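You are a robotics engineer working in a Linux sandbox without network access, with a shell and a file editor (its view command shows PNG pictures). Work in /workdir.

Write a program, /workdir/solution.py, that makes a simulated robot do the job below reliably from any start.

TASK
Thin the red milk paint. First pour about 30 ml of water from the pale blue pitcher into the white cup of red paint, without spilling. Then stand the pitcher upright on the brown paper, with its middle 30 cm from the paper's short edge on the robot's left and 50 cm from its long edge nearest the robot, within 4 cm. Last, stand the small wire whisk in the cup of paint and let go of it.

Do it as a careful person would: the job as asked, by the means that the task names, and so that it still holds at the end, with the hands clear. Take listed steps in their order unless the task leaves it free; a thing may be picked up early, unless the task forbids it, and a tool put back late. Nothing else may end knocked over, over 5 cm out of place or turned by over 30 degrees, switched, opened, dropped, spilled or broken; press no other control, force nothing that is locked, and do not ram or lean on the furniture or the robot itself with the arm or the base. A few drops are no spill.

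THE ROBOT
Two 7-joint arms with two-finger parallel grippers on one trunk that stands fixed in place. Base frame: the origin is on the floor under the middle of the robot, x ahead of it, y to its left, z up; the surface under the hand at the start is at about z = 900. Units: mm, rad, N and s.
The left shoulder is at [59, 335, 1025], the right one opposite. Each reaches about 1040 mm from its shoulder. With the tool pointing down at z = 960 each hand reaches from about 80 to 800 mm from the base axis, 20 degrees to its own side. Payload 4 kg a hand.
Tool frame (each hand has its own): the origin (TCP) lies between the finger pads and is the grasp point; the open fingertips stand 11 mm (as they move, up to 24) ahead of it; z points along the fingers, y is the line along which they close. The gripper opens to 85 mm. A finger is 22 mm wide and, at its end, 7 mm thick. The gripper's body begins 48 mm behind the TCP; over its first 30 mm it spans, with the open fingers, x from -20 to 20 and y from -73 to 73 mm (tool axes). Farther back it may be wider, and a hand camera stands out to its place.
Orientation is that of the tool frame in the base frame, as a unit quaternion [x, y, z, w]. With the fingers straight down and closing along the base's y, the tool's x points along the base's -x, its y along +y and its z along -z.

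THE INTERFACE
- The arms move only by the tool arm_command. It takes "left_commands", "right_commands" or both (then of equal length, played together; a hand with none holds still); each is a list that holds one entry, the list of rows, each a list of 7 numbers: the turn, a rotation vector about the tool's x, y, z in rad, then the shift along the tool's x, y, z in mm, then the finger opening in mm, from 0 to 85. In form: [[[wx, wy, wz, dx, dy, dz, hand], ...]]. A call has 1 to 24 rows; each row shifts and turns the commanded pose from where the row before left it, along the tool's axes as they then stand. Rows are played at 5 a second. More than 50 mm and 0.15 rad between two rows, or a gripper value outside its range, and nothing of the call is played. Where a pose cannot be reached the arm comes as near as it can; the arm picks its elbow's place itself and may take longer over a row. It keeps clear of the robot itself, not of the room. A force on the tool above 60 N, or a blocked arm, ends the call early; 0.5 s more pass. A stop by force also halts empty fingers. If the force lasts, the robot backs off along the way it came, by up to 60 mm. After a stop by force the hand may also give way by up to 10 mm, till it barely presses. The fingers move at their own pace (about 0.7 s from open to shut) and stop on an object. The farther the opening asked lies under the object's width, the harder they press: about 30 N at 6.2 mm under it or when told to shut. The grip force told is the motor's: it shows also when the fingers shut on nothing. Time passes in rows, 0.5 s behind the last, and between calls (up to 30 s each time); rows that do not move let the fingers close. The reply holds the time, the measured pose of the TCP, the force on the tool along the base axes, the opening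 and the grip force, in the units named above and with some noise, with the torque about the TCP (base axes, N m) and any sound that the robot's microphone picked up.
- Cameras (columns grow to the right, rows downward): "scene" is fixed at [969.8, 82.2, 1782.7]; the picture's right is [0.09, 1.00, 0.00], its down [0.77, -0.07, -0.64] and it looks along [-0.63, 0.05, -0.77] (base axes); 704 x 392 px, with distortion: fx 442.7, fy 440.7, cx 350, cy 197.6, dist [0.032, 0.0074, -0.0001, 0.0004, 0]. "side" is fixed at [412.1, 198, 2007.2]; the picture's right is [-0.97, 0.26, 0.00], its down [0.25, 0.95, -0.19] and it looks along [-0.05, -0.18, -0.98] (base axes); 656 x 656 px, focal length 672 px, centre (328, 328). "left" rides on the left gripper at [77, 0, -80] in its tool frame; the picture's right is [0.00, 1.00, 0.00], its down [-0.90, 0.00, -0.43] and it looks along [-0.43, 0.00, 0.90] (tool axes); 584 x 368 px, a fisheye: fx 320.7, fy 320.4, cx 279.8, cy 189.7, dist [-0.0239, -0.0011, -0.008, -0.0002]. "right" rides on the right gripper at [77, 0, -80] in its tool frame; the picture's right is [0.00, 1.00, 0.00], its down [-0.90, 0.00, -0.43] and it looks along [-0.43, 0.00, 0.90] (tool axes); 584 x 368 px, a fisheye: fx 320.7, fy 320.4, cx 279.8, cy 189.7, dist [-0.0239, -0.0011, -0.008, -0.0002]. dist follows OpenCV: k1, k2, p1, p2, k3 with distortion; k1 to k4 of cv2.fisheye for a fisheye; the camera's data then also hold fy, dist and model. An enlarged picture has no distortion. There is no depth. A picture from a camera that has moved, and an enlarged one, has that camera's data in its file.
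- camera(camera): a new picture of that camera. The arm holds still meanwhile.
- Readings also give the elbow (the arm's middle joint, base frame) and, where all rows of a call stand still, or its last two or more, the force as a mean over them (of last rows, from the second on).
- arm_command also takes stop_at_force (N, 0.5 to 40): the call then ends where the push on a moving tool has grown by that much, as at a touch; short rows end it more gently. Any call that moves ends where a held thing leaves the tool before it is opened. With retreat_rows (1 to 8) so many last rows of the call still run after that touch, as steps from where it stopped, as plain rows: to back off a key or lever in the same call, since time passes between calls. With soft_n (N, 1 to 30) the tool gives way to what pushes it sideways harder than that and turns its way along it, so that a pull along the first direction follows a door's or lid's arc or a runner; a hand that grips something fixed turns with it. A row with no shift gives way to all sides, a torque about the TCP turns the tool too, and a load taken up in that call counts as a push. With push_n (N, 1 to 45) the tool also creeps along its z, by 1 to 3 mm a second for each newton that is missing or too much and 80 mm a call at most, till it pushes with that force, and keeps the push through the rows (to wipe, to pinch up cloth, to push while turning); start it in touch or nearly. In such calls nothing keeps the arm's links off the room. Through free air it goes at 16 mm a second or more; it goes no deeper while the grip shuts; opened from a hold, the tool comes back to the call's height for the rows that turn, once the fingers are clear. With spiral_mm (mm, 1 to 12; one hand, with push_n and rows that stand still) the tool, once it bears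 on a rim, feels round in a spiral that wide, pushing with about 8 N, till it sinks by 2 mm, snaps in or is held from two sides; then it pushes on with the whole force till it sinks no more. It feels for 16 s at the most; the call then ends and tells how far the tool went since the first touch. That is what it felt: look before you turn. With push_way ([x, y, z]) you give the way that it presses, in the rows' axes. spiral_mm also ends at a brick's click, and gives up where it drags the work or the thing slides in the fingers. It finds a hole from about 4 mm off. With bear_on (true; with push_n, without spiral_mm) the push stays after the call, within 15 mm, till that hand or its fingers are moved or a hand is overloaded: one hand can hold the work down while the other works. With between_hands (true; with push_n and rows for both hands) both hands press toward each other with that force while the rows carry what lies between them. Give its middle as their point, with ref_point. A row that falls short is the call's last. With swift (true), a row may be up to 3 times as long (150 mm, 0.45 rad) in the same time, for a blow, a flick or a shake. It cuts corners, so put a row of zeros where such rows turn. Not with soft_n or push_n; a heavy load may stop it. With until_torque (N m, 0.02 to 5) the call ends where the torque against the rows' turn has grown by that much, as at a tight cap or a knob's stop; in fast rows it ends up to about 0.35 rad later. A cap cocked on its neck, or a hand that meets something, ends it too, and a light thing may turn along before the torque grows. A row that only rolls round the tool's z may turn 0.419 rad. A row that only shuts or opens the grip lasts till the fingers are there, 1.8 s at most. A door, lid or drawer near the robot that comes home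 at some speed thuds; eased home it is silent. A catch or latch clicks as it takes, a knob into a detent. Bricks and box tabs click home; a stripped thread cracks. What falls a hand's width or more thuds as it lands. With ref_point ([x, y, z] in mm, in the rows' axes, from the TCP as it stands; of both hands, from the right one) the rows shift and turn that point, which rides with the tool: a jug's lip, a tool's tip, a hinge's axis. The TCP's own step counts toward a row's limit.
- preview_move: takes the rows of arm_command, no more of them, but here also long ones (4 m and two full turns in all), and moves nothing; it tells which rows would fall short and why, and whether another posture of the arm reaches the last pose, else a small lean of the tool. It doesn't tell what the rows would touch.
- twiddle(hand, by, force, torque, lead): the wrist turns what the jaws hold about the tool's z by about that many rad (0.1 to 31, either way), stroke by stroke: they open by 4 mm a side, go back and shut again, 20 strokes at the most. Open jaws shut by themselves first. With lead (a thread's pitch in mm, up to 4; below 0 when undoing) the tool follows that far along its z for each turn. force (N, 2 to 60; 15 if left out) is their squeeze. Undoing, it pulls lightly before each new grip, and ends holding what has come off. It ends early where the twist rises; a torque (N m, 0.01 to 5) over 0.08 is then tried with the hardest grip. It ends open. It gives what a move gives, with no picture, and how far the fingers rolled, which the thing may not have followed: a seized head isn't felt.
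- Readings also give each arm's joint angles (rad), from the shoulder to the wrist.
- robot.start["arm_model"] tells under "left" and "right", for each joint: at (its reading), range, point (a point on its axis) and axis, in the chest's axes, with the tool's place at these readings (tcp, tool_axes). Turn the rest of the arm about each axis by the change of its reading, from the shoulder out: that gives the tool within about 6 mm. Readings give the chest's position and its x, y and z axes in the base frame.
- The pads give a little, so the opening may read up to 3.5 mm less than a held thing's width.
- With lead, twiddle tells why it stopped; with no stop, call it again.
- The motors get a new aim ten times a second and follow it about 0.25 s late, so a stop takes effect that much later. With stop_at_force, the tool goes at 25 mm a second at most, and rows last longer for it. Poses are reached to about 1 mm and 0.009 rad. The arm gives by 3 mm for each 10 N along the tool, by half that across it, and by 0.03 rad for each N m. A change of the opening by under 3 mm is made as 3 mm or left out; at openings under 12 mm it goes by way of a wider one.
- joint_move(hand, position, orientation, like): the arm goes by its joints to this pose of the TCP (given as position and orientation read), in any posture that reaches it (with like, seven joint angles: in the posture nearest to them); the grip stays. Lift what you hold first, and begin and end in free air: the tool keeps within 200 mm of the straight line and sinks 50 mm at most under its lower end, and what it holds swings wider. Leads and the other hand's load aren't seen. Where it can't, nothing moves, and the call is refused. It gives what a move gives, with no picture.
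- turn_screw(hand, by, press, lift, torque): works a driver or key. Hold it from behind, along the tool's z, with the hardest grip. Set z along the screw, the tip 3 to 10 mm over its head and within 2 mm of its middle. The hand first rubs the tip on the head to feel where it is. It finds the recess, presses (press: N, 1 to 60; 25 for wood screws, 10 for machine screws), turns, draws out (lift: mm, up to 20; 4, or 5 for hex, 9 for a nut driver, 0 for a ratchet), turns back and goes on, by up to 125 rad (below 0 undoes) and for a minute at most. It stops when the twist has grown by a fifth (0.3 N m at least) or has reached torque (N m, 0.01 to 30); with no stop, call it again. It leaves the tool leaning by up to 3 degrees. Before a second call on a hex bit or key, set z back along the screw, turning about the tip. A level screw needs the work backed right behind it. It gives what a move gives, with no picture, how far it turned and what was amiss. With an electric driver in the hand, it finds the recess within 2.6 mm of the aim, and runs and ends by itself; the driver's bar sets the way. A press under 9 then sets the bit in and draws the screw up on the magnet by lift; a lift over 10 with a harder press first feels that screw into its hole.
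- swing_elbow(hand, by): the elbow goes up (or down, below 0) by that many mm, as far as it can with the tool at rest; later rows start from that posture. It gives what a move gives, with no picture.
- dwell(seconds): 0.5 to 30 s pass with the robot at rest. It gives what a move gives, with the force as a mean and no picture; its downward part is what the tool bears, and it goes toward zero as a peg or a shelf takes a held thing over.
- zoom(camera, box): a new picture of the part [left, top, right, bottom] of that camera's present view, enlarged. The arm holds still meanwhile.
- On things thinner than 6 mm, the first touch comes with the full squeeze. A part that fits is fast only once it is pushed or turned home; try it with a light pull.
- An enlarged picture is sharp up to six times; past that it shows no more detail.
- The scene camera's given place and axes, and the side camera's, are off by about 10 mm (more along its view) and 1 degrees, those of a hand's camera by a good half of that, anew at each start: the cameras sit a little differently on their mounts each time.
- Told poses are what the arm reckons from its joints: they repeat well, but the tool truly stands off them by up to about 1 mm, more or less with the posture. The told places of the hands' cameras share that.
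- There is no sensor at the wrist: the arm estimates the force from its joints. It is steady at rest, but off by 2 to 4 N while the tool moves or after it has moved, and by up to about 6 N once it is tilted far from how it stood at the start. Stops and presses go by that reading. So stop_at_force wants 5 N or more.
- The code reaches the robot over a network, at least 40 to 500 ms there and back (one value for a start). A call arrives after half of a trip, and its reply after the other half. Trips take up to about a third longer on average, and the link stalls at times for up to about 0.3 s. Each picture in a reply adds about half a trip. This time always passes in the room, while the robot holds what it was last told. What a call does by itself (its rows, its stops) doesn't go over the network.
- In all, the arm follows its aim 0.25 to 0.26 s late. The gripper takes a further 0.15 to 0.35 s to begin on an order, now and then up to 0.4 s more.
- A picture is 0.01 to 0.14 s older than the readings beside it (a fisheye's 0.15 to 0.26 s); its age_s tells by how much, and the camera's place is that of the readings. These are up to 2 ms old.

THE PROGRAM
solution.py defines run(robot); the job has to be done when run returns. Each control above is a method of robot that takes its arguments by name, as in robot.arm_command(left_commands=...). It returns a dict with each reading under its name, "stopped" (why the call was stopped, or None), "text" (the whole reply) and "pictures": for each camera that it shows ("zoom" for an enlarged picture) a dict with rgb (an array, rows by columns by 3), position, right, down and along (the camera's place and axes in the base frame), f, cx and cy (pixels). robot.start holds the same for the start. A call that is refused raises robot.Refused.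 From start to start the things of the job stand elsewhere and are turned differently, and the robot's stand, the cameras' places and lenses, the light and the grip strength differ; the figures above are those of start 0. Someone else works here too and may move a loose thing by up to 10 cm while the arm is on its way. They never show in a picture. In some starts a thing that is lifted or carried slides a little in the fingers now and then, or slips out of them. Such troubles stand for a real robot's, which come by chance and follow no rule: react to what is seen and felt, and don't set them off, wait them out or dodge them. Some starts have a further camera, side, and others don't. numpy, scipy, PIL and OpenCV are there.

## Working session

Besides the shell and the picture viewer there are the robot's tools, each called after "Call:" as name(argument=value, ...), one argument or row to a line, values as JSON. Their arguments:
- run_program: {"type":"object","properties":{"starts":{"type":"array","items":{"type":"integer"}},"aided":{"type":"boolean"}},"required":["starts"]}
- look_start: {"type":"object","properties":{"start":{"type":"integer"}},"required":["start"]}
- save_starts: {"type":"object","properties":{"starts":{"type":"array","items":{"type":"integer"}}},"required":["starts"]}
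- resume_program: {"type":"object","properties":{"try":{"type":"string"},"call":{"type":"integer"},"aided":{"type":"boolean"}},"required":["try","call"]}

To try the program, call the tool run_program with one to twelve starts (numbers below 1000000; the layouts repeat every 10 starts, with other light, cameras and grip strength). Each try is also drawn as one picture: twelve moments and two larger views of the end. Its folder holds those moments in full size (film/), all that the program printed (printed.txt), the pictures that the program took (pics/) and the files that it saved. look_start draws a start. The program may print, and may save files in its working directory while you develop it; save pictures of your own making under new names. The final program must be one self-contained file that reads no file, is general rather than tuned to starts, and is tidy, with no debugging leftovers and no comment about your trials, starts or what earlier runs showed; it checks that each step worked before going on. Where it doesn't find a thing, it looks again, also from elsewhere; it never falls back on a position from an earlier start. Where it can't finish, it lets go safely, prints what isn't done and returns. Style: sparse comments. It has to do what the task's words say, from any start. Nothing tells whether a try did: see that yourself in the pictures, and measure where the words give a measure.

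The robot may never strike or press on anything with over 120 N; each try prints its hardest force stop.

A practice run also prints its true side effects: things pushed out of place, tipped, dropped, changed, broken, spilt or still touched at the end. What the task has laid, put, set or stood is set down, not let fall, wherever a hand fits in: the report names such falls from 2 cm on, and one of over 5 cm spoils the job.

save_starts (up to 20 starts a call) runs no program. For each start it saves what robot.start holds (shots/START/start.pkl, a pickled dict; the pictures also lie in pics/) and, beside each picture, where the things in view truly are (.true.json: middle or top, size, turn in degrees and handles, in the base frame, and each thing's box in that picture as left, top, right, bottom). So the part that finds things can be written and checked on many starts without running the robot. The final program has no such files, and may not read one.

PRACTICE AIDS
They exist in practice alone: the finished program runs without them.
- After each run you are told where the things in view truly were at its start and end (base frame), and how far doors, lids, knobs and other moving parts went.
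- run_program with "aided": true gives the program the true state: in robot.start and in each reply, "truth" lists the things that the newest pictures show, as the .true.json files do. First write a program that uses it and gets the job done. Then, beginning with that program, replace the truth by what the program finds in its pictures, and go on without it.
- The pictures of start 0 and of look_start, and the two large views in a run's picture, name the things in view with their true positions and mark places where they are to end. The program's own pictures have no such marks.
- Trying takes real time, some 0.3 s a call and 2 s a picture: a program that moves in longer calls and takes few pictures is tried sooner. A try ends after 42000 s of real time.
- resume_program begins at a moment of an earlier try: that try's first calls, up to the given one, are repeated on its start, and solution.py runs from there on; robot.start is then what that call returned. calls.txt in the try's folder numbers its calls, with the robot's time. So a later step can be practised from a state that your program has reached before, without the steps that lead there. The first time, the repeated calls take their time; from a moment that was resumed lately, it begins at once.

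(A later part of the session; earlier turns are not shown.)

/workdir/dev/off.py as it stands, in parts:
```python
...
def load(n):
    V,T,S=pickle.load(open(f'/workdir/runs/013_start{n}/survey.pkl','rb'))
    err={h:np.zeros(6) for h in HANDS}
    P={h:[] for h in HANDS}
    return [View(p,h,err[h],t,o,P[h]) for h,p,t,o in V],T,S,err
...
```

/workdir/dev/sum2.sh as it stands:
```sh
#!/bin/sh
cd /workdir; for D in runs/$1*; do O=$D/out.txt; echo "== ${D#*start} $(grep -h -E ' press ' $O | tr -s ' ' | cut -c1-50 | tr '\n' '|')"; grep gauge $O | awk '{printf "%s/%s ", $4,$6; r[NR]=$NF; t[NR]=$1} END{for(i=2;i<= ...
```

Call:
run_program(
  starts=[900,901,902,903,904,905,906,907,908,909],
  aided=true,
)

```text
start 900: the program ran to its end; ended at 284 s after 146 calls; force stops 0; side effects: none; picture: runs/047_start900/film.png
truly, at the start (base frame, mm): pale blue pitcher middle [627.0, 249.0, 978.0], turned 99.0 degrees; paint cup middle [358.0, -216.0, 938.0], turned -148.0 degrees; papered table top top [540.0, -350.0, 900.0], turned -90.0 degrees; mini whisk middle [316.0, -49.0, 912.0], turned -6.0 degrees; white mixing cup middle [280.0, 545.0, 938.0], turned -90.0 degrees; bottle cap middle [326.0, 273.0, 1030.0], turned -28.0 degrees; kitchen scale tare button middle [238.0, 679.0, 919.0], slid to -0.0 (shut 0.0, open 2.0); powder spoon middle [475.0, 650.0, 909.0], turned -87.0 degrees; kitchen scale middle [320.0, 740.0, 909.0], turned -86.0 degrees; yellow mixing cup middle [580.0, 550.0, 938.0], turned -90.0 degrees; bonding agent bottle middle [326.0, 273.0, 967.0], turned -28.0 degrees; two-inch paint brush middle [405.0, 7.0, 907.0], turned 4.0 degrees; kraft paper sheet middle [534.0, -366.0, 900.0], its own corners [[172.0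, 361.0, 900.0], [165.0, -1089.0, 900.0], [887.0, -1094.0, 900.0], [888.0, 385.0, 900.0]], 100% lying open; powder tub middle [590.0, 760.0, 943.0], turned -55.0 degrees; mixer switch middle [424.0, 872.0, 933.0], slid to 0.0 (shut 0.0, open 12.0); cordless paint mixer middle [423.0, 872.0, 915.0], turned -90.0 degrees
truly, at the end (base frame, mm): pale blue pitcher middle [663.0, 70.0, 978.0], turned 160.0 degrees; paint cup middle [359.0, -215.0, 938.0], turned -148.0 degrees; papered table top top [540.0, -350.0, 900.0], turned -90.0 degrees; mini whisk middle [384.0, -212.0, 960.0], turned -166.0 degrees; bottle cap middle [325.0, 273.0, 1030.0], turned -28.0 degrees; bonding agent bottle middle [325.0, 273.0, 967.0], turned -28.0 degrees; white mixing cup middle [280.0, 545.0, 938.0], turned -90.0 degrees; half-painted board middle [504.0, -475.0, 910.0], turned -21.0 degrees; used measuring scoop middle [356.0, 181.0, 918.0], turned -90.0 degrees; kraft paper sheet middle [534.0, -366.0, 900.0], its own corners [[172.0, 361.0, 900.0], [165.0, -1089.0, 900.0], [887.0, -1094.0, 900.0], [888.0, 385.0, 900.0]], 100% lying open; kitchen scale tare button middle [238.0, 679.0, 919.0], slid to -0.0 (shut 0.0, open 2.0); powder spoon middle [475.0, 650.0, 909.0], turned -87.0 degrees; yellow mixing cup middle [580.0, 550.0, 938.0], turned -90.0 degrees
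truly, parts that move: kitchen scale tare button slides from 0 (shut) to 2 (open) mm: -0 at the start, -0 to -0 on the way, -0 at the end; mixer switch slides from 0 (shut) to 12 (open) mm: 0 at the start, 0 to 0 on the way, 0 at the end

start 901: the program ran to its end; ended at 303 s after 157 calls; force stops 0; side effects: none; picture: runs/047_start901/film.png
truly, at the start (base frame, mm): pale blue pitcher middle [510.0, 370.0, 978.0], turned 89.0 degrees; paint cup middle [502.0, -71.0, 938.0], turned -75.0 degrees; papered table top top [540.0, -300.0, 900.0], turned -90.0 degrees; mini whisk middle [316.0, 1.0, 912.0], turned -6.0 degrees; white mixing cup middle [280.0, 595.0, 938.0], turned -90.0 degrees; kitchen scale tare button middle [238.0, 729.0, 919.0], slid to -0.0 (shut 0.0, open 2.0); bottle cap middle [326.0, 323.0, 1030.0], turned -28.0 degrees; two-inch paint brush middle [405.0, 57.0, 907.0], turned 4.0 degrees; kitchen scale middle [320.0, 790.0, 909.0], turned -86.0 degrees; powder spoon middle [475.0, 700.0, 909.0], turned -87.0 degrees; bonding agent bottle middle [326.0, 323.0, 967.0], turned -28.0 degrees; kraft paper sheet middle [534.0, -316.0, 900.0], its own corners [[172.0, 411.0, 900.0], [165.0, -1039.0, 900.0], [887.0, -1044.0, 900.0], [888.0, 435.0, 900.0]], 100% lying open; yellow mixing cup middle [580.0, 600.0, 938.0], turned -90.0 degrees; mixer switch middle [424.0, 922.0, 933.0], slid to 0.0 (shut 0.0, open 12.0); used measuring scoop middle [356.0, 231.0, 918.0], turned -90.0 degrees; cordless paint mixer middle [423.0, 922.0, 915.0], turned -90.0 degrees
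truly, at the end (base frame, mm): pale blue pitcher middle [660.0, 126.0, 978.0], turned -141.0 degrees; paint cup middle [502.0, -71.0, 938.0], turned -75.0 degrees; papered table top top [540.0, -300.0, 900.0], turned -90.0 degrees; mini whisk middle [526.0, -61.0, 960.0], turned -146.0 degrees; bottle cap middle [326.0, 323.0, 1030.0], turned -28.0 degrees; bonding agent bottle middle [326.0, 323.0, 967.0], turned -28.0 degrees; white mixing cup middle [280.0, 595.0, 938.0], turned -90.0 degrees; used measuring scoop middle [356.0, 231.0, 918.0], turned -90.0 degrees; half-painted board middle [504.0, -424.0, 910.0], turned -21.0 degrees; kraft paper sheet middle [534.0, -316.0, 900.0], its own corners [[172.0, 411.0, 900.0], [165.0, -1039.0, 900.0], [887.0, -1044.0, 900.0], [888.0, 435.0, 900.0]], 100% lying open; wax lump middle [339.0, -698.0, 906.0], turned -90.0 degrees
truly, parts that move: kitchen scale tare button slides from 0 (shut) to 2 (open) mm: -0 at the start, -0 to -0 on the way, -0 at the end; mixer switch slides from 0 (shut) to 12 (open) mm: 0 at the start, 0 to 0 on the way, 0 at the end

start 902: the program ran to its end; ended at 292 s after 133 calls; force stops 0; side effects: none; picture: runs/047_start902/film.png
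truly, at the start (base frame, mm): pale blue pitcher middle [535.0, 141.0, 978.0], turned -105.0 degrees; paint cup middle [521.0, -184.0, 938.0], turned 108.0 degrees; papered table top top [540.0, -400.0, 900.0], turned -90.0 degrees; mini whisk middle [316.0, -99.0, 912.0], turned -6.0 degrees; bottle cap middle [326.0, 223.0, 1030.0], turned -28.0 degrees; bonding agent bottle middle [326.0, 223.0, 967.0], turned -28.0 degrees; used measuring scoop middle [356.0, 131.0, 918.0], turned -90.0 degrees; two-inch paint brush middle [405.0, -43.0, 907.0], turned 4.0 degrees; kraft paper sheet middle [534.0, -416.0, 900.0], its own corners [[172.0, 311.0, 900.0], [165.0, -1139.0, 900.0], [887.0, -1144.0, 900.0], [888.0, 335.0, 900.0]], 100% lying open
truly, at the end (base frame, mm): pale blue pitcher middle [652.0, 31.0, 978.0], turned 171.0 degrees; paint cup middle [521.0, -184.0, 938.0], turned 108.0 degrees; papered table top top [540.0, -400.0, 900.0], turned -90.0 degrees; mini whisk middle [544.0, -176.0, 960.0], turned -165.0 degrees; bottle cap middle [325.0, 222.0, 1030.0], turned -28.0 degrees; white mixing cup middle [280.0, 495.0, 938.0], turned -90.0 degrees; bonding agent bottle middle [325.0, 222.0, 967.0], turned -28.0 degrees; half-painted board middle [504.0, -525.0, 910.0], turned -21.0 degrees; kraft paper sheet middle [534.0, -416.0, 900.0], its own corners [[172.0, 311.0, 900.0], [165.0, -1139.0, 900.0], [887.0, -1144.0, 900.0], [888.0, 335.0, 900.0]], 100% lying open; used measuring scoop middle [356.0, 131.0, 918.0], turned -90.0 degrees
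truly, parts that move: kitchen scale tare button slides from 0 (shut) to 2 (open) mm: -0 at the start, -0 to -0 on the way, -0 at the end

start 903: the program ran to its end; ended at 345 s after 195 calls; force stops 0; side effects: none; picture: runs/047_start903/film.png
truly, at the start (base frame, mm): pale blue pitcher middle [673.0, 237.0, 978.0], turned -136.0 degrees; paint cup middle [195.0, -198.0, 938.0], turned 92.0 degrees; papered table top top [540.0, -400.0, 900.0], turned -90.0 degrees; mini whisk middle [316.0, -99.0, 912.0], turned -6.0 degrees; white mixing cup middle [280.0, 495.0, 938.0], turned -90.0 degrees; kitchen scale tare button middle [238.0, 629.0, 919.0], slid to -0.0 (shut 0.0, open 2.0); powder spoon middle [475.0, 600.0, 909.0], turned -87.0 degrees; kitchen scale middle [320.0, 690.0, 909.0], turned -86.0 degrees; kraft paper sheet middle [534.0, -416.0, 900.0], its own corners [[172.0, 311.0, 900.0], [165.0, -1139.0, 900.0], [887.0, -1144.0, 900.0], [888.0, 335.0, 900.0]], 100% lying open; bottle cap middle [326.0, 223.0, 1030.0], turned -28.0 degrees; two-inch paint brush middle [405.0, -43.0, 907.0], turned 4.0 degrees; yellow mixing cup middle [580.0, 500.0, 938.0], turned -90.0 degrees; half-painted board middle [504.0, -525.0, 910.0], turned -21.0 degrees; mixer switch middle [424.0, 822.0, 933.0], slid to 0.0 (shut 0.0, open 12.0); bonding agent bottle middle [326.0, 223.0, 967.0], turned -28.0 degrees; powder tub middle [590.0, 710.0, 943.0], turned -55.0 degrees
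truly, at the end (base frame, mm): pale blue pitcher middle [647.0, 19.0, 978.0], turned 27.0 degrees; paint cup middle [194.0, -198.0, 938.0], turned 92.0 degrees; papered table top top [540.0, -400.0, 900.0], turned -90.0 degrees; mini whisk middle [174.0, -212.0, 960.0], turned 29.0 degrees; bottle cap middle [325.0, 223.0, 1030.0], turned -28.0 degrees; white mixing cup middle [280.0, 495.0, 938.0], turned -90.0 degrees; bonding agent bottle middle [325.0, 223.0, 967.0], turned -28.0 degrees; kitchen scale tare button middle [238.0, 629.0, 919.0], slid to -0.0 (shut 0.0, open 2.0); half-painted board middle [504.0, -525.0, 910.0], turned -21.0 degrees; powder spoon middle [475.0, 600.0, 909.0], turned -87.0 degrees; kraft paper sheet middle [534.0, -416.0, 900.0], its own corners [[172.0, 311.0, 900.0], [165.0, -1139.0, 900.0], [887.0, -1144.0, 900.0], [888.0, 335.0, 900.0]], 100% lying open; yellow mixing cup middle [580.0, 500.0, 938.0], turned -90.0 degrees; kitchen scale middle [320.0, 690.0, 909.0], turned -86.0 degrees; used measuring scoop middle [356.0, 131.0, 918.0], turned -91.0 degrees
truly, parts that move: kitchen scale tare button slides from 0 (shut) to 2 (open) mm: -0 at the start, -0 to -0 on the way, -0 at the end; mixer switch slides from 0 (shut) to 12 (open) mm: 0 at the start, 0 to 0 on the way, 0 at the end

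start 904: the program ran to its end; ended at 339 s after 178 calls; force stops 0; side effects: none; picture: runs/047_start904/film.png
truly, at the start (base frame, mm): pale blue pitcher middle [568.0, 288.0, 978.0], turned 160.0 degrees; paint cup middle [498.0, -144.0, 938.0], turned 154.0 degrees; papered table top top [540.0, -300.0, 900.0], turned -90.0 degrees; mini whisk middle [316.0, 1.0, 912.0], turned -6.0 degrees; white mixing cup middle [280.0, 595.0, 938.0], turned -90.0 degrees; bottle cap middle [326.0, 323.0, 1030.0], turned -28.0 degrees; kitchen scale tare button middle [238.0, 729.0, 919.0], slid to -0.0 (shut 0.0, open 2.0); two-inch paint brush middle [405.0, 57.0, 907.0], turned 4.0 degrees; powder spoon middle [475.0, 700.0, 909.0], turned -87.0 degrees; kitchen scale middle [320.0, 790.0, 909.0], turned -86.0 degrees; bonding agent bottle middle [326.0, 323.0, 967.0], turned -28.0 degrees; yellow mixing cup middle [580.0, 600.0, 938.0], turned -90.0 degrees; kraft paper sheet middle [534.0, -316.0, 900.0], its own corners [[172.0, 411.0, 900.0], [165.0, -1039.0, 900.0], [887.0, -1044.0, 900.0], [888.0, 435.0, 900.0]], 100% lying open; used measuring scoop middle [356.0, 231.0, 918.0], turned -90.0 degrees; mixer switch middle [424.0, 922.0, 933.0], slid to 0.0 (shut 0.0, open 12.0); half-painted board middle [504.0, -424.0, 910.0], turned -21.0 degrees
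truly, at the end (base frame, mm): pale blue pitcher middle [659.0, 126.0, 978.0], turned -122.0 degrees; paint cup middle [498.0, -143.0, 938.0], turned 154.0 degrees; papered table top top [540.0, -300.0, 900.0], turned -90.0 degrees; mini whisk middle [522.0, -137.0, 960.0], turned -165.0 degrees; bottle cap middle [326.0, 322.0, 1030.0], turned -27.0 degrees; bonding agent bottle middle [326.0, 323.0, 967.0], turned -27.0 degrees; white mixing cup middle [280.0, 595.0, 938.0], turned -90.0 degrees; used measuring scoop middle [356.0, 231.0, 918.0], turned -90.0 degrees; half-painted board middle [504.0, -424.0, 910.0], turned -21.0 degrees; kraft paper sheet middle [534.0, -316.0, 900.0], its own corners [[172.0, 411.0, 900.0], [165.0, -1039.0, 900.0], [887.0, -1044.0, 900.0], [888.0, 435.0, 900.0]], 100% lying open; wax lump middle [339.0, -697.0, 906.0], turned -90.0 degrees
truly, parts that move: kitchen scale tare button slides from 0 (shut) to 2 (open) mm: -0 at the start, -0 to -0 on the way, -0 at the end; mixer switch slides from 0 (shut) to 12 (open) mm: 0 at the start, 0 to 0 on the way, 0 at the end

start 905: the program ran to its end; ended at 374 s after 176 calls; force stops 0; side effects: none; picture: runs/047_start905/film.png
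truly, at the start (base frame, mm): pale blue pitcher middle [552.0, 197.0, 978.0], turned 75.0 degrees; paint cup middle [357.0, -229.0, 938.0], turned -89.0 degrees; papered table top top [540.0, -350.0, 900.0], turned -90.0 degrees; mini whisk middle [316.0, -49.0, 912.0], turned -6.0 degrees; bottle cap middle [326.0, 273.0, 1030.0], turned -28.0 degrees; used measuring scoop middle [356.0, 181.0, 918.0], turned -90.0 degrees; bonding agent bottle middle [326.0, 273.0, 967.0], turned -28.0 degrees; two-inch paint brush middle [405.0, 7.0, 907.0], turned 4.0 degrees; kraft paper sheet middle [534.0, -366.0, 900.0], its own corners [[172.0, 361.0, 900.0], [165.0, -1089.0, 900.0], [887.0, -1094.0, 900.0], [888.0, 385.0, 900.0]], 100% lying open
truly, at the end (base frame, mm): pale blue pitcher middle [660.0, 72.0, 978.0], turned 170.0 degrees; paint cup middle [358.0, -233.0, 938.0], turned -88.0 degrees; papered table top top [540.0, -350.0, 900.0], turned -90.0 degrees; mini whisk middle [381.0, -226.0, 960.0], turned -165.0 degrees; bottle cap middle [326.0, 273.0, 1030.0], turned -28.0 degrees; bonding agent bottle middle [326.0, 273.0, 967.0], turned -28.0 degrees; white mixing cup middle [280.0, 545.0, 938.0], turned -90.0 degrees; half-painted board middle [504.0, -475.0, 910.0], turned -21.0 degrees; used measuring scoop middle [356.0, 181.0, 918.0], turned -90.0 degrees; kraft paper sheet middle [534.0, -366.0, 900.0], its own corners [[172.0, 361.0, 900.0], [165.0, -1089.0, 900.0], [887.0, -1094.0, 900.0], [888.0, 385.0, 900.0]], 100% lying open; yellow mixing cup middle [580.0, 550.0, 938.0], turned -90.0 degrees

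start 906: the program ran to its end; ended at 362 s after 163 calls; force stops 0; side effects: none; picture: runs/047_start906/film.png
truly, at the start (base frame, mm): pale blue pitcher middle [621.0, 328.0, 978.0], turned 39.0 degrees; paint cup middle [225.0, -186.0, 938.0], turned -66.0 degrees; papered table top top [540.0, -350.0, 900.0], turned -90.0 degrees; mini whisk middle [316.0, -49.0, 912.0], turned -6.0 degrees; white mixing cup middle [280.0, 545.0, 938.0], turned -90.0 degrees; kitchen scale tare button middle [238.0, 679.0, 919.0], slid to -0.0 (shut 0.0, open 2.0); kitchen scale middle [320.0, 740.0, 909.0], turned -86.0 degrees; bottle cap middle [326.0, 273.0, 1030.0], turned -28.0 degrees; powder spoon middle [475.0, 650.0, 909.0], turned -87.0 degrees; two-inch paint brush middle [405.0, 7.0, 907.0], turned 4.0 degrees; yellow mixing cup middle [580.0, 550.0, 938.0], turned -90.0 degrees; bonding agent bottle middle [326.0, 273.0, 967.0], turned -28.0 degrees; mixer switch middle [424.0, 872.0, 933.0], slid to 0.0 (shut 0.0, open 12.0); kraft paper sheet middle [534.0, -366.0, 900.0], its own corners [[172.0, 361.0, 900.0], [165.0, -1089.0, 900.0], [887.0, -1094.0, 900.0], [888.0, 385.0, 900.0]], 100% lying open; powder tub middle [590.0, 760.0, 943.0], turned -55.0 degrees; cordless paint mixer middle [423.0, 872.0, 915.0], turned -90.0 degrees
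truly, at the end (base frame, mm): pale blue pitcher middle [646.0, 77.0, 978.0], turned 17.0 degrees; paint cup middle [227.0, -187.0, 938.0], turned -64.0 degrees; papered table top top [540.0, -350.0, 900.0], turned -90.0 degrees; mini whisk middle [204.0, -192.0, 959.0], turned 14.0 degrees; bottle cap middle [326.0, 273.0, 1030.0], turned -28.0 degrees; bonding agent bottle middle [326.0, 273.0, 967.0], turned -28.0 degrees; white mixing cup middle [280.0, 545.0, 938.0], turned -90.0 degrees; half-painted board middle [504.0, -475.0, 910.0], turned -21.0 degrees; used measuring scoop middle [356.0, 181.0, 918.0], turned -90.0 degrees; kraft paper sheet middle [534.0, -366.0, 900.0], its own corners [[172.0, 360.0, 900.0], [165.0, -1089.0, 900.0], [887.0, -1094.0, 900.0], [888.0, 385.0, 900.0]], 100% lying open; kitchen scale tare button middle [238.0, 679.0, 919.0], slid to -0.0 (shut 0.0, open 2.0); powder spoon middle [475.0, 650.0, 909.0], turned -87.0 degrees; yellow mixing cup middle [580.0, 550.0, 938.0], turned -90.0 degrees
truly, parts that move: kitchen scale tare button slides from 0 (shut) to 2 (open) mm: -0 at the start, -0 to -0 on the way, -0 at the end; mixer switch slides from 0 (shut) to 12 (open) mm: 0 at the start, 0 to 0 on the way, 0 at the end

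start 907: the program ran to its end; ended at 265 s after 143 calls; force stops 0; side effects: none; picture: runs/047_start907/film.png
truly, at the start (base frame, mm): pale blue pitcher middle [745.0, 215.0, 978.0], turned -170.0 degrees; paint cup middle [247.0, -120.0, 938.0], turned 138.0 degrees; papered table top top [590.0, -300.0, 900.0], turned -90.0 degrees; mini whisk middle [366.0, 1.0, 912.0], turned -6.0 degrees; bottle cap middle [376.0, 323.0, 1030.0], turned -28.0 degrees; bonding agent bottle middle [376.0, 323.0, 967.0], turned -28.0 degrees; used measuring scoop middle [406.0, 231.0, 918.0], turned -90.0 degrees; two-inch paint brush middle [455.0, 57.0, 907.0], turned 4.0 degrees; kraft paper sheet middle [584.0, -316.0, 900.0], its own corners [[222.0, 411.0, 900.0], [215.0, -1039.0, 900.0], [937.0, -1044.0, 900.0], [938.0, 435.0, 900.0]], 100% lying open
truly, at the end (base frame, mm): pale blue pitcher middle [712.0, 118.0, 978.0], turned -170.0 degrees; paint cup middle [246.0, -120.0, 938.0], turned 138.0 degrees; papered table top top [590.0, -300.0, 900.0], turned -90.0 degrees; mini whisk middle [222.0, -121.0, 960.0], turned 0.0 degrees; bottle cap middle [376.0, 323.0, 1030.0], turned -28.0 degrees; bonding agent bottle middle [376.0, 323.0, 967.0], turned -28.0 degrees; white mixing cup middle [330.0, 595.0, 938.0], turned -90.0 degrees; used measuring scoop middle [406.0, 231.0, 918.0], turned -90.0 degrees; half-painted board middle [554.0, -425.0, 910.0], turned -21.0 degrees; wax lump middle [389.0, -697.0, 906.0], turned -90.0 degrees; kitchen scale tare button middle [288.0, 729.0, 919.0], slid to -0.0 (shut 0.0, open 2.0)
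truly, parts that move: kitchen scale tare button slides from 0 (shut) to 2 (open) mm: -0 at the start, -0 to -0 on the way, -0 at the end

start 908: the program ran to its end; ended at 443 s after 250 calls; force stops 0; side effects: none; picture: runs/047_start908/film.png
truly, at the start (base frame, mm): pale blue pitcher middle [647.0, 269.0, 978.0], turned -70.0 degrees; paint cup middle [291.0, -153.0, 938.0], turned 99.0 degrees; papered table top top [540.0, -300.0, 900.0], turned -90.0 degrees; mini whisk middle [316.0, 1.0, 912.0], turned -6.0 degrees; white mixing cup middle [280.0, 595.0, 938.0], turned -90.0 degrees; bottle cap middle [326.0, 323.0, 1030.0], turned -28.0 degrees; two-inch paint brush middle [405.0, 57.0, 907.0], turned 4.0 degrees; kitchen scale tare button middle [238.0, 729.0, 919.0], slid to -0.0 (shut 0.0, open 2.0); powder spoon middle [475.0, 700.0, 909.0], turned -87.0 degrees; bonding agent bottle middle [326.0, 323.0, 967.0], turned -28.0 degrees; kitchen scale middle [320.0, 790.0, 909.0], turned -86.0 degrees; kraft paper sheet middle [534.0, -316.0, 900.0], its own corners [[172.0, 411.0, 900.0], [165.0, -1039.0, 900.0], [887.0, -1044.0, 900.0], [888.0, 435.0, 900.0]], 100% lying open; yellow mixing cup middle [580.0, 600.0, 938.0], turned -90.0 degrees; used measuring scoop middle [356.0, 231.0, 918.0], turned -90.0 degrees; half-painted board middle [504.0, -425.0, 910.0], turned -21.0 degrees
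truly, at the end (base frame, mm): pale blue pitcher middle [646.0, 119.0, 978.0], turned 18.0 degrees; paint cup middle [291.0, -152.0, 938.0], turned 99.0 degrees; papered table top top [540.0, -300.0, 900.0], turned -90.0 degrees; mini whisk middle [269.0, -142.0, 960.0], turned -16.0 degrees; bottle cap middle [325.0, 321.0, 1030.0], turned -28.0 degrees; bonding agent bottle middle [325.0, 321.0, 967.0], turned -28.0 degrees; white mixing cup middle [280.0, 595.0, 938.0], turned -90.0 degrees; used measuring scoop middle [355.0, 229.0, 918.0], turned -90.0 degrees; half-painted board middle [504.0, -425.0, 910.0], turned -21.0 degrees; kraft paper sheet middle [534.0, -317.0, 901.0], its own corners [[170.0, 408.0, 900.0], [165.0, -1039.0, 900.0], [887.0, -1044.0, 900.0], [886.0, 435.0, 900.0]], 100% lying open; wax lump middle [339.0, -697.0, 906.0], turned -90.0 degrees
truly, parts that move: kitchen scale tare button slides from 0 (shut) to 2 (open) mm: -0 at the start, -0 to -0 on the way, -0 at the end

start 909: the program ran to its end; ended at 406 s after 173 calls; force stops 0; side effects: none; picture: runs/047_start909/film.png
truly, at the start (base frame, mm): pale blue pitcher middle [562.0, 248.0, 978.0], turned -61.0 degrees; paint cup middle [524.0, -175.0, 938.0], turned -102.0 degrees; papered table top top [540.0, -400.0, 900.0], turned -90.0 degrees; mini whisk middle [316.0, -99.0, 912.0], turned -6.0 degrees; white mixing cup middle [280.0, 495.0, 938.0], turned -90.0 degrees; kitchen scale tare button middle [238.0, 629.0, 919.0], slid to -0.0 (shut 0.0, open 2.0); kitchen scale middle [320.0, 690.0, 909.0], turned -86.0 degrees; powder spoon middle [475.0, 600.0, 909.0], turned -87.0 degrees; two-inch paint brush middle [405.0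, -43.0, 907.0], turned 4.0 degrees; yellow mixing cup middle [580.0, 500.0, 938.0], turned -90.0 degrees; bottle cap middle [326.0, 223.0, 1030.0], turned -28.0 degrees; mixer switch middle [424.0, 822.0, 933.0], slid to 0.0 (shut 0.0, open 12.0); cordless paint mixer middle [423.0, 822.0, 915.0], turned -90.0 degrees; powder tub middle [590.0, 710.0, 943.0], turned -55.0 degrees; bonding agent bottle middle [326.0, 223.0, 967.0], turned -28.0 degrees; used measuring scoop middle [356.0, 131.0, 918.0], turned -90.0 degrees
truly, at the end (base frame, mm): pale blue pitcher middle [656.0, 32.0, 978.0], turned -122.0 degrees; paint cup middle [524.0, -175.0, 938.0], turned -101.0 degrees; papered table top top [540.0, -400.0, 900.0], turned -90.0 degrees; mini whisk middle [549.0, -174.0, 960.0], turned 180.0 degrees; bottle cap middle [326.0, 222.0, 1030.0], turned -28.0 degrees; white mixing cup middle [280.0, 495.0, 938.0], turned -90.0 degrees; bonding agent bottle middle [326.0, 222.0, 967.0], turned -28.0 degrees; kitchen scale tare button middle [238.0, 629.0, 919.0], slid to -0.0 (shut 0.0, open 2.0); half-painted board middle [504.0, -524.0, 910.0], turned -21.0 degrees; powder spoon middle [475.0, 600.0, 909.0], turned -87.0 degrees; kraft paper sheet middle [534.0, -416.0, 900.0], its own corners [[171.0, 310.0, 900.0], [165.0, -1139.0, 900.0], [887.0, -1144.0, 900.0], [887.0, 336.0, 900.0]], 100% lying open; yellow mixing cup middle [580.0, 500.0, 938.0], turned -90.0 degrees; kitchen scale middle [320.0, 690.0, 909.0], turned -86.0 degrees; used measuring scoop middle [356.0, 131.0, 918.0], turned -90.0 degrees
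truly, parts that move: kitchen scale tare button slides from 0 (shut) to 2 (open) mm: -0 at the start, -0 to -0 on the way, -0 at the end; mixer switch slides from 0 (shut) to 12 (open) mm: 0 at the start, 0 to 0 on the way, 0 at the end
```

```bash
cd /workdir; for D in runs/047*; do echo "== ${D#*start}"; awk '/X slide from/{f=1} f{print} /X slid /{exit}' $D/out.txt | cut -c1-100 | grep -E "X sl|fingers left (0|26)|confirm|STOP|travel" | tr -s ' ' | tr '\n' '|'; echo; done; sh dev/sum2.sh 047 100 2>/dev/null; cut -c1-200 dev/mc_b.txt | grep -v "put OK $" ; wc -l dev/mc_b.txt
```

```text
== 900
 44.5 X slide from [624.89 267.45 900. ] 99| 58.2 travel left {'index': 6.0, 'ease': 0.69, 'cost': -0.84}| 61.3 confirm pitcher err [-1.6 0.5 0. ] yaw -1.1 tilt 0.0/0 share 0.68| 63.0 confirm pitcher err [-2. -0.2 0. ] yaw 0.9 tilt 0.0/0 share 0.72| 67.8 fingers left 26 25.8 [-0.4 1. 1.7]| 69.3 fingers left 0 17.7 [-0.6 0.1 1. ]| 78.3 confirm pitcher err [-1.8 0.7 0. ] yaw -0.5 tilt 0.0/0 share 0.70| 80.5 X slid [-44.55 -43.02 0. ] 0|
== 901
 46.7 X slide from [509.76 389.58 900. ] 89| 60.6 travel left {'index': 8.0, 'ease': 0.83, 'cost': -0.83}| 64.0 confirm pitcher err [0.2 0.1 0. ] yaw 0.4 tilt 0.0/0 share 0.96| 65.8 confirm pitcher err [0.5 0.8 0. ] yaw -1.2 tilt 0.0/0 share 0.88| 71.1 fingers left 26 26.4 [ 0. -2.7 0. ]| 72.9 fingers left 0 17.2 [ 0.3 -3.1 0.4]| 82.2 confirm pitcher err [0.6 0.6 0. ] yaw -0.6 tilt 0.0/0 share 0.94| 84.6 X slid [-34.43 -49.39 0. ] -2|
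== 902
 53.4 X slide from [530.32 122.28 900. ] -105| 68.2 travel left {'index': 2.0, 'ease': 0.72, 'cost': -0.86}| 71.3 confirm pitcher err [ 0.7 -0.4 0. ] yaw -0.7 tilt 0.0/0 share 0.84| 73.1 confirm pitcher err [ 0.9 -0.2 0. ] yaw -0.8 tilt 0.0/0 share 0.78| 78.4 fingers left 26 26.0 [1.7 2.2 0.7]| 80.1 fingers left 0 17.6 [1.7 0.1 1.6]| 87.8 confirm pitcher err [ 0.5 -0.4 0. ] yaw -1.1 tilt 0.0/0 share 0.84| 90.1 X slid [-55.3 -25.48 0. ] -1|
== 903
 41.9 X slide from [659.17 223.4 900. ] -136| 55.9 travel left {'index': 6.0, 'ease': 0.69, 'cost': -0.84}| 58.6 confirm pitcher err [-0.1 -0.6 0. ] yaw 0.9 tilt 0.0/0 share 0.70| 59.8 confirm pitcher err [-0.4 0.2 0. ] yaw 1.1 tilt 0.0/0 share 0.69| 64.0 fingers left 26 26.5 [ 0. -1. 1.5]| 65.5 fingers left 0 17.6 [ 0.4 -1.3 1. ]| 72.7 confirm pitcher err [0.4 0.3 0. ] yaw 1.6 tilt 0.0/0 share 0.69| 74.6 X slid [-46.95 -38.95 0. ] 2|
== 904
 41.7 X slide from [551.22 294.83 900. ] 159| 54.7 travel left {'index': 6.0, 'ease': 0.69, 'cost': -0.87}| 57.5 confirm pitcher err [-3.3 -1.1 0. ] yaw 0.6 tilt 0.0/0 share 0.73| 58.8 confirm pitcher err [-4.5 -0.4 0. ] yaw 0.3 tilt 0.0/0 share 0.73| 63.6 fingers left 26 26.5 [-0.3 -1.9 1.6]| 65.0 fingers left 0 17.6 [-0.8 -1.1 1.1]| 71.8 confirm pitcher err [-3.7 -0.7 0. ] yaw 0.5 tilt 0.0/0 share 0.73| 73.7 X slid [-56.92 3.18 0. ] 1|
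== 905
 50.2 X slide from [558.04 215.85 900. ] 76| 64.2 travel left {'index': 7.0, 'ease': 0.68, 'cost': -0.87}| 67.4 confirm pitcher err [-0.4 -1. 0. ] yaw 0.8 tilt 0.0/0 share 0.86| 69.1 confirm pitcher err [-0.7 -0.9 0. ] yaw 0.4 tilt 0.0/0 share 0.78| 73.6 fingers left 26 25.6 [-2. -0.3 0.5]| 75.1 fingers left 0 17.6 [-2. -0.2 0.4]| 82.3 confirm pitcher err [-0.1 -0.6 0. ] yaw -0.2 tilt 0.0/0 share 0.84| 84.4 X slid [-58.67 12.94 0. ] 0|
== 906
 48.0 X slide from [636.31 338.99 900. ] 39| 61.5 travel left {'index': 2.0, 'ease': 0.1, 'cost': -0.67}| 64.8 confirm pitcher err [-0.6 -1.5 0. ] yaw 1.3 tilt 0.0/0 share 0.80| 66.7 confirm pitcher err [-0.3 -1.6 0. ] yaw 1.3 tilt 0.0/0 share 0.75| 72.2 fingers left 26 26.0 [-0.6 2.2 0.6]| 73.9 fingers left 0 18.1 [-1. 1.7 0.6]| 86.5 confirm pitcher err [-0.7 -0.2 0. ] yaw 1.1 tilt 0.0/0 share 0.77| 89.2 X slid [-73.74 -94.44 0. ] 62|
== 907
 49.3 X slide from [726.18 211.61 900. ] -171| 62.8 travel left {'index': 5.0, 'ease': 0.26, 'cost': -0.77}| 65.6 confirm pitcher err [2.5 0.9 0. ] yaw -1.3 tilt 0.0/0 share 0.74| 67.0 confirm pitcher err [1.5 0.7 0. ] yaw -1.3 tilt 0.0/0 share 0.78| 71.5 fingers left 26 26.5 [-1.7 -2.4 -1.2]| 72.9 fingers left 0 17.7 [-1.9 -2. -0.9]| 79.9 confirm pitcher err [2.6 0.9 0. ] yaw -0.7 tilt 0.0/0 share 0.73| 81.8 X slid [-60.07 7.32 0. ] -1|
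== 908
 41.1 X slide from [654.9 249.41 900. ] -70| 55.1 travel left {'index': 3.0, 'ease': 0.83, 'cost': -0.7}| 57.9 confirm pitcher err [1.5 1.4 0. ] yaw -0.8 tilt 0.0/0 share 0.87| 59.2 confirm pitcher err [ 0.7 -0. 0. ] yaw 1.2 tilt 0.0/0 share 0.86| 63.6 fingers left 26 26.5 [-0.2 -0.9 0.5]| 65.0 fingers left 0 16.7 [ 0.3 -0.6 0.8]| 73.5 confirm pitcher err [ 1.2 -0.1 0. ] yaw -0.8 tilt 0.0/0 share 0.87| 75.4 X slid [-53.09 7.71 0. ] 5|
== 909
 53.1 X slide from [571.79 231.97 900. ] -61| 68.2 travel left {'index': 2.0, 'ease': 0.54, 'cost': -0.65}| 72.0 confirm pitcher err [-1.2 -0.6 0. ] yaw -0.8 tilt 0.0/0 share 0.84| 74.3 confirm pitcher err [-1.3 -0.7 0. ] yaw -0.7 tilt 0.0/0 share 0.79| 80.2 fingers left 26 26.1 [0.2 1. 2. ]| 82.1 fingers left 0 17.5 [-0.8 1. 1.1]| 95.6 confirm pitcher err [-0.6 -1.4 0. ] yaw 1.0 tilt 0.0/0 share 0.82| 98.5 X slid [-95.2 -75.94 0. ] -58|
== 900 118.6 press -100 8 [ 0.5 -3.6 21.7] 1.4|
 66.1/-1.1 67.4/-3.9 68.5/-2.1 69.6/8.2 69.6/14.9 69.6/20.6 70.1/25.6 60.4/33.0 60.4/33.0 60.4/33.0 
194.7 SETTLE 33.0 expected 32.8|225.1 FINAL ml 33.4 reckoned 33.0|270.0 whisk share 0.62 {'name': 'mini whisk', 'centre': [384|283.7 end real 31.5 min|
== 901 129.8 press -110 8 [ 0.1 1.3 19.2] -0.5|
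 57.0/0.0 66.5/-2.8~ 67.7/-2.5 68.5/2.5 69.1/10.3 69.2/17.8 69.1/23.8 59.6/31.6 59.6/31.2 59.6/31.2 
196.3 SETTLE 0.0 expected 5.9|212.4 SETTLE 31.2 expected 29.8|242.5 FINAL ml 30.5 reckoned 31.2|285.8 whisk share 0.55 {'name': 'mini whisk', 'centre': [526|302.8 end real 38.7 min|
== 902 127.2 press -100 16 [ 0.5 1. 19.1] -1.9|
.7 59.6/0.7 60.4/0.7 61.5/-3.9 62.9/-1.8 63.7/3.5 64.5/13.8 64.4/27.7 54.7/35.5 54.7/35.5 54.7/35.1 
197.1 SETTLE 35.5 expected 31.2|232.7 FINAL ml 34.8 reckoned 35.5|276.9 whisk share 0.64 {'name': 'mini whisk', 'centre': [544|292.1 end real 29.4 min|
== 903 177.1 press -30 8 [ 4.5 -3. 18.6] -2.0|
4 65.9/-10.3 67.1/0.0 67.5/-3.9 68.7/3.5 69.6/8.2 69.6/18.5 69.6/27.7 60.1/33.7 60.1/33.7 60.1/33.7 
the pitcher slid in the fingers.|276.6 SETTLE 33.7 expected 30.3|303.2 FINAL ml 33.4 reckoned 33.7|337.5 whisk share 0.74 {'name': 'mini whisk', 'centre': [174|344.7 end real 36.8 min|
== 904 113.4 press -110 16 [ 0.7 -1.3 24. ] 3.0|
 64.5/-0.7 65.5/-1.1 66.6/-4.3 67.5/-1.8 68.4/9.2 68.9/13.1 69.0/20.9 59.2/29.8 59.2/30.2 59.2/30.2 
the paint's level is not to be seen.|found no way on with the pitcher.|253.2 SETTLE 30.2 expected 29.7|279.2 FINAL ml 29.8 reckoned 30.2|318.7 whisk share 0.63 {'name': 'mini whisk', 'centre': [522|339.0 end real 34.5 min|
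== 905 203.2 press -100 8 [ 1.8 -0.5 22.5] 1.0|
 68.4/-4.6 69.5/-0.7 70.9/3.9 70.9/11.0 70.9/15.6 71.0/18.8 71.0/22.4 61.4/28.8 61.4/28.8 61.4/28.8 
281.6 SETTLE 28.8 expected 29.5|311.1 FINAL ml 29.1 reckoned 28.8|353.9 whisk share 0.65 {'name': 'mini whisk', 'centre': [381|374.2 end real 40.5 min|
== 906 205.7 press -50 16 [ 2.8 0.2 18.2] -1.9|
/0.4 62.1/0.7 63.3/0.7 64.3/0.7 65.6/2.8 66.4/-2.1 67.4/3.5 68.7/15.3 58.7/29.8 58.7/29.8 58.7/29.5 
279.6 SETTLE 29.8 expected 29.6|314.7 FINAL ml 29.1 reckoned 29.8|352.3 whisk share 0.87 {'name': 'mini whisk', 'centre': [204|361.7 end real 42.7 min|
== 907 117.1 press -60 8 [ 0. -0.7 20.2] 0.6|
5.3/-0.7 66.3/-0.7 67.5/-0.7~ 68.7/1.4 69.6/0.4~ 70.9/6.7~ 70.9/24.5~ 61.0/26.6 61.0/26.3 61.0/26.6 
187.1 SETTLE 26.6 expected 36.5|219.4 FINAL ml 25.2 reckoned 26.6|257.8 whisk share 0.77 {'name': 'mini whisk', 'centre': [222|264.8 end real 25.9 min|
== 908 183.4 press -80 8 [-1.5 2.6 18.5] -1.1|
 68.5/-0.4 69.7/-3.5 70.3/-1.8 72.0/4.6 71.7/13.1 71.7/18.5 71.7/23.4 62.1/33.0 62.1/33.0 62.1/33.0 
the pitcher slid in the fingers.|the pitcher slid in the fingers.|the pitcher slid in the fingers.|374.8 SETTLE 33.0 expected 29.6|400.9 FINAL ml 33.7 reckoned 33.0|434.3 whisk share 0.79 {'name': 'mini whisk', 'centre': [269|442.7 end real 43.3 min|
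== 909 149.3 press -120 8 [ 3.8 -3.8 18.3] -1.4|
0 61.3/0.0 62.4/0.0 63.6/-3.5 64.6/-2.5 65.6/5.0~ 66.2/14.6 66.2/24.1 56.2/30.9 56.2/30.9 56.2/30.9 
the pitcher slid in the fingers.|303.4 SETTLE 30.9 expected 30.7|336.7 FINAL ml 30.2 reckoned 30.9|382.6 whisk share 0.78 {'name': 'mini whisk', 'centre': [549|405.8 end real 40.8 min|
84 d[ 0 50] jug [657. 368.] 144 cup [267. -97.] 24s put put found no way on with the whisk. put found no way on with the whisk. OK 
126 d[-50 -50] jug [464. 286.] 159 cup [ 182. -273.] 397s put the pitcher had to be moved first. the hand on the cup leaves no room to pour. slid [-56.  22.] 0 4s found ... e pitcher. Stopped: the han
74 dev/mc_b.txt
```

```bash
cd /workdir; cat > dev/t72.py <<'E'
import pickle,sys
C=pickle.load(open('/workdir/runs/%s/calls.pkl'%sys.argv[1],'rb')); on=False
for s0,s1,r,n,st in C:
    if 'hold_cup' in st: on=True
    if on and n not in('camera','zoom'): print('%.0f+%.1f r%.0f %s'%(s0,s1-s0,r,[x for x in st if x not in('follow','move','shift','attempt','run','call')][0]),end=' | ')
E
python3 dev/t72.py 047_start900; echo; echo; python3 dev/t72.py 047_start907; echo; sed -n '/ press /,/SETTLE/p' runs/047_start904/out.txt | grep -v -E "gauge|stream|fingers|Fz" | cut -c1-170
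```

```text
92+2.1 r4 set_fingers | 94+9.2 r18 jump | 103+1.1 r3 hold_cup | 104+2.0 r4 hold_cup | 106+1.9 r3 hold_cup | 108+1.3 r3 wait | 110+0.9 r2 press | 111+0.9 r4 press | 112+0.9 r3 press | 112+0.9 r4 press | 113+0.9 r3 press | 114+1.0 r3 press | 115+0.9 r3 press | 116+0.9 r3 press | 117+1.6 r4 bear_down | 119+16.9 r41 jump | 136+1.8 r4 set_fingers | 137+1.1 r3 close_in | 138+1.6 r3 close_in | 140+3.4 r7 close_in | 143+1.5 r4 set_fingers | 145+2.0 r6 set_fingers | 147+1.7 r10 take | 149+2.2 r4 level_jug | 151+3.4 r7 carry_jug | 154+5.0 r11 carry_jug | 159+4.2 r9 carry_jug | 163+2.4 r5 meter | 166+4.5 r104 tip | 170+1.3 r35 tip | 172+1.4 r41 tip | 173+1.3 r36 tip | 174+1.2 r30 tip | 176+1.3 r36 tip | 177+1.5 r33 tip | 178+1.2 r35 tip | 180+1.3 r37 tip | 181+1.2 r40 tip | 182+1.3 r42 tip | 183+1.2 r39 tip | 184+1.2 r39 tip | 186+1.5 r40 tip | 187+1.2 r35 tip | 188+1.3 r37 tip | 190+1.7 r55 tip | 191+3.3 r56 wait | 195+3.7 r81 tip | 198+4.1 r11 carry_jug | 202+4.2 r11 carry_jug | 207+4.5 r11 carry_jug | 211+3.0 r22 set_down | 214+2.3 r32 set_down | 216+2.3 r14 set_fingers | 219+1.5 r4 set_fingers | 220+2.5 r5 back_off_jug | 223+2.3 r4 withdraw | 225+10.9 r21 jump | 236+2.9 r6 set_fingers | 239+1.3 r2 close_in | 240+1.7 r3 close_in | 242+3.2 r17 close_in | 245+1.2 r18 set_fingers | 246+2.1 r40 set_fingers | 248+1.7 r24 take | 250+5.5 r14 stand_whisk | 256+3.9 r9 stand_whisk | 260+3.3 r67 let_go_at | 263+3.6 r5 free_cup | 266+1.9 r3 withdraw | 268+1.7 r2 set_fingers | 270+10.8 r13 jump | 281+2.9 r4 jump | 

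94+2.0 r4 set_fingers | 96+7.7 r15 jump | 104+1.2 r3 hold_cup | 105+1.7 r4 hold_cup | 106+1.6 r3 hold_cup | 108+1.1 r2 wait | 109+0.8 r2 press | 110+0.8 r1 press | 111+0.9 r4 press | 112+0.8 r6 press | 112+0.8 r2 press | 113+0.8 r2 press | 114+0.8 r2 press | 115+0.8 r2 press | 116+1.4 r4 bear_down | 117+15.2 r39 jump | 132+1.6 r4 set_fingers | 134+1.4 r3 close_in | 135+1.3 r3 close_in | 137+3.0 r7 close_in | 140+1.3 r4 set_fingers | 141+1.9 r4 set_fingers | 143+1.6 r10 take | 144+2.7 r5 level_jug | 147+4.7 r11 carry_jug | 152+5.7 r13 carry_jug | 158+5.5 r13 carry_jug | 163+2.2 r4 meter | 165+3.4 r49 tip | 169+1.0 r25 tip | 170+1.0 r25 tip | 171+1.0 r26 tip | 172+1.0 r26 tip | 173+0.9 r27 tip | 174+1.0 r27 tip | 174+1.0 r27 tip | 176+1.0 r28 tip | 176+1.0 r28 tip | 178+1.0 r30 tip | 178+1.0 r62 tip | 180+0.9 r33 tip | 180+1.0 r37 tip | 181+1.0 r37 tip | 182+1.6 r54 tip | 184+3.1 r35 wait | 187+3.4 r64 tip | 190+4.5 r12 carry_jug | 195+6.2 r16 carry_jug | 201+5.3 r13 carry_jug | 206+3.0 r20 set_down | 210+2.2 r37 set_down | 212+2.2 r12 set_fingers | 214+1.4 r3 set_fingers | 215+2.2 r4 back_off_jug | 218+1.9 r4 withdraw | 219+11.5 r21 jump | 231+2.0 r4 set_fingers | 233+1.2 r2 close_in | 234+1.4 r2 close_in | 236+3.1 r24 close_in | 239+1.5 r28 set_fingers | 240+1.4 r17 set_fingers | 242+1.6 r13 take | 243+4.3 r11 stand_whisk | 247+3.4 r78 let_go_at | 251+3.4 r6 free_cup | 254+1.8 r3 withdraw | 256+1.8 r3 set_fingers | 258+3.3 r5 jump | 261+3.7 r6 jump | 
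113.4 press -110 16 [ 0.7 -1.3 24. ] 3.0
122.8 travel left {'index': 6.0, 'yaw': 160, 'ease': 0.91, 'cost': 0.26}
125.4 confirm pitcher err [-1.3 -2.3  0. ] yaw -0.3 tilt 0.0/0 share 0.81
126.8 confirm pitcher err [-0.7 -2.5  0. ] yaw -0.2 tilt 0.0/0 share 0.83
135.3 grip err [ 0.3 -3.1 -3.3] yaw 1.3 tilt 2.5/1 sh [84 86 85 86 86 85] turn [-0.9 -2.  -0.3] mm 3.2 open 59.6 z 17
137.6 way pitcher {'yaw': 160, 'swing': 0.0, 'ease': 0.78, 'cost': 0.07} open 59.6
142.0 grip err [-0.3 -2.9 -2.7] yaw 1.0 tilt 0.2/3 sh [85 86 87 86 86 86] turn [-0.9 -2.5 -0.4] mm 3.3 open 59.6 z 33
147.0 grip err [-0.4 -3.3 -3.4] yaw 1.2 tilt 28.5/26 sh [86 86 86 87 86 87] turn [-1.4 -2.6 -0.5] mm 4.4 open 59.6 z 62
151.1 grip err [-1.5 -2.9 -2.4] yaw 1.2 tilt 38.7/36 sh [86 87 86 87 88 87] turn [-1.5 -3.  -0.5] mm 4.3 open 59.6 z 76
Trying again: the paint's level is not to be seen.
158.4 grip err [-0.8 -2.3 -3.4] yaw 1.0 tilt 20.3/18 sh [86 86 86 86 87 86] turn [-0.9 -2.3 -0.2] mm 3.3 open 59.6 z 47
163.0 grip err [ 0.4 -3.  -2.9] yaw 0.7 tilt 0.4/3 sh [85 86 86 86 86 86] turn [-1.6 -2.5 -0.6] mm 4.3 open 59.6 z 17
166.9 grip err [ 0.3 -2.7 -2.4] yaw 1.3 tilt 1.5/4 sh [85 86 86 86 86 86] turn [-0.4 -2.  -0.3] mm 2.6 open 59.6 z 18
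171.7 STOP arm_command stopped in row 9 (left hand): the force on the tool changed by as much as was as
174.3 set down dz -2.4
176.7 confirm pitcher err [-1.1 -1.9  0. ] yaw 0.5 tilt 0.0/0 share 0.82
Trying again: found no way on with the pitcher.
178.5 holds -117 [-110] [0.59]
202.8 travel left {'index': 6.0, 'yaw': -165, 'ease': 1.0, 'cost': 0.39}
204.9 confirm pitcher err [-0.3 -1.3  0. ] yaw 0.4 tilt 0.0/0 share 0.85
206.3 confirm pitcher err [-0.8 -1.3  0. ] yaw 0.4 tilt 0.0/0 share 0.82
214.6 grip err [-0.4 -1.5 -3.1] yaw 0.5 tilt 2.8/2 sh [87 87 87 87 87 87] turn [ 0.8 -1.9 -0.2] mm 3.0 open 59.6 z 16
216.7 way pitcher {'yaw': -166, 'swing': -0.84, 'ease': 1.0, 'cost': 0.07} open 59.6
221.1 grip err [-0.1 -2.9 -3.2] yaw 1.9 tilt 2.3/2 sh [87 87 87 87 87 86] turn [-1.3 -3.4 -0.8] mm 5.5 open 59.6 z 19
225.3 grip err [-1.3 -3.  -2.5] yaw 1.5 tilt 27.5/26 sh [86 85 86 85 86 85] turn [ 0.3 -2.4 -0.1] mm 3.7 open 59.6 z 60
229.0 grip err [-1.7 -2.3 -2.8] yaw 1.2 tilt 38.1/36 sh [83 83 82 84 82 84] turn [ 0.4 -2.3  0.2] mm 3.8 open 59.6 z 76
230.9 base 43.0
253.2 SETTLE 30.2 expected 29.7
```

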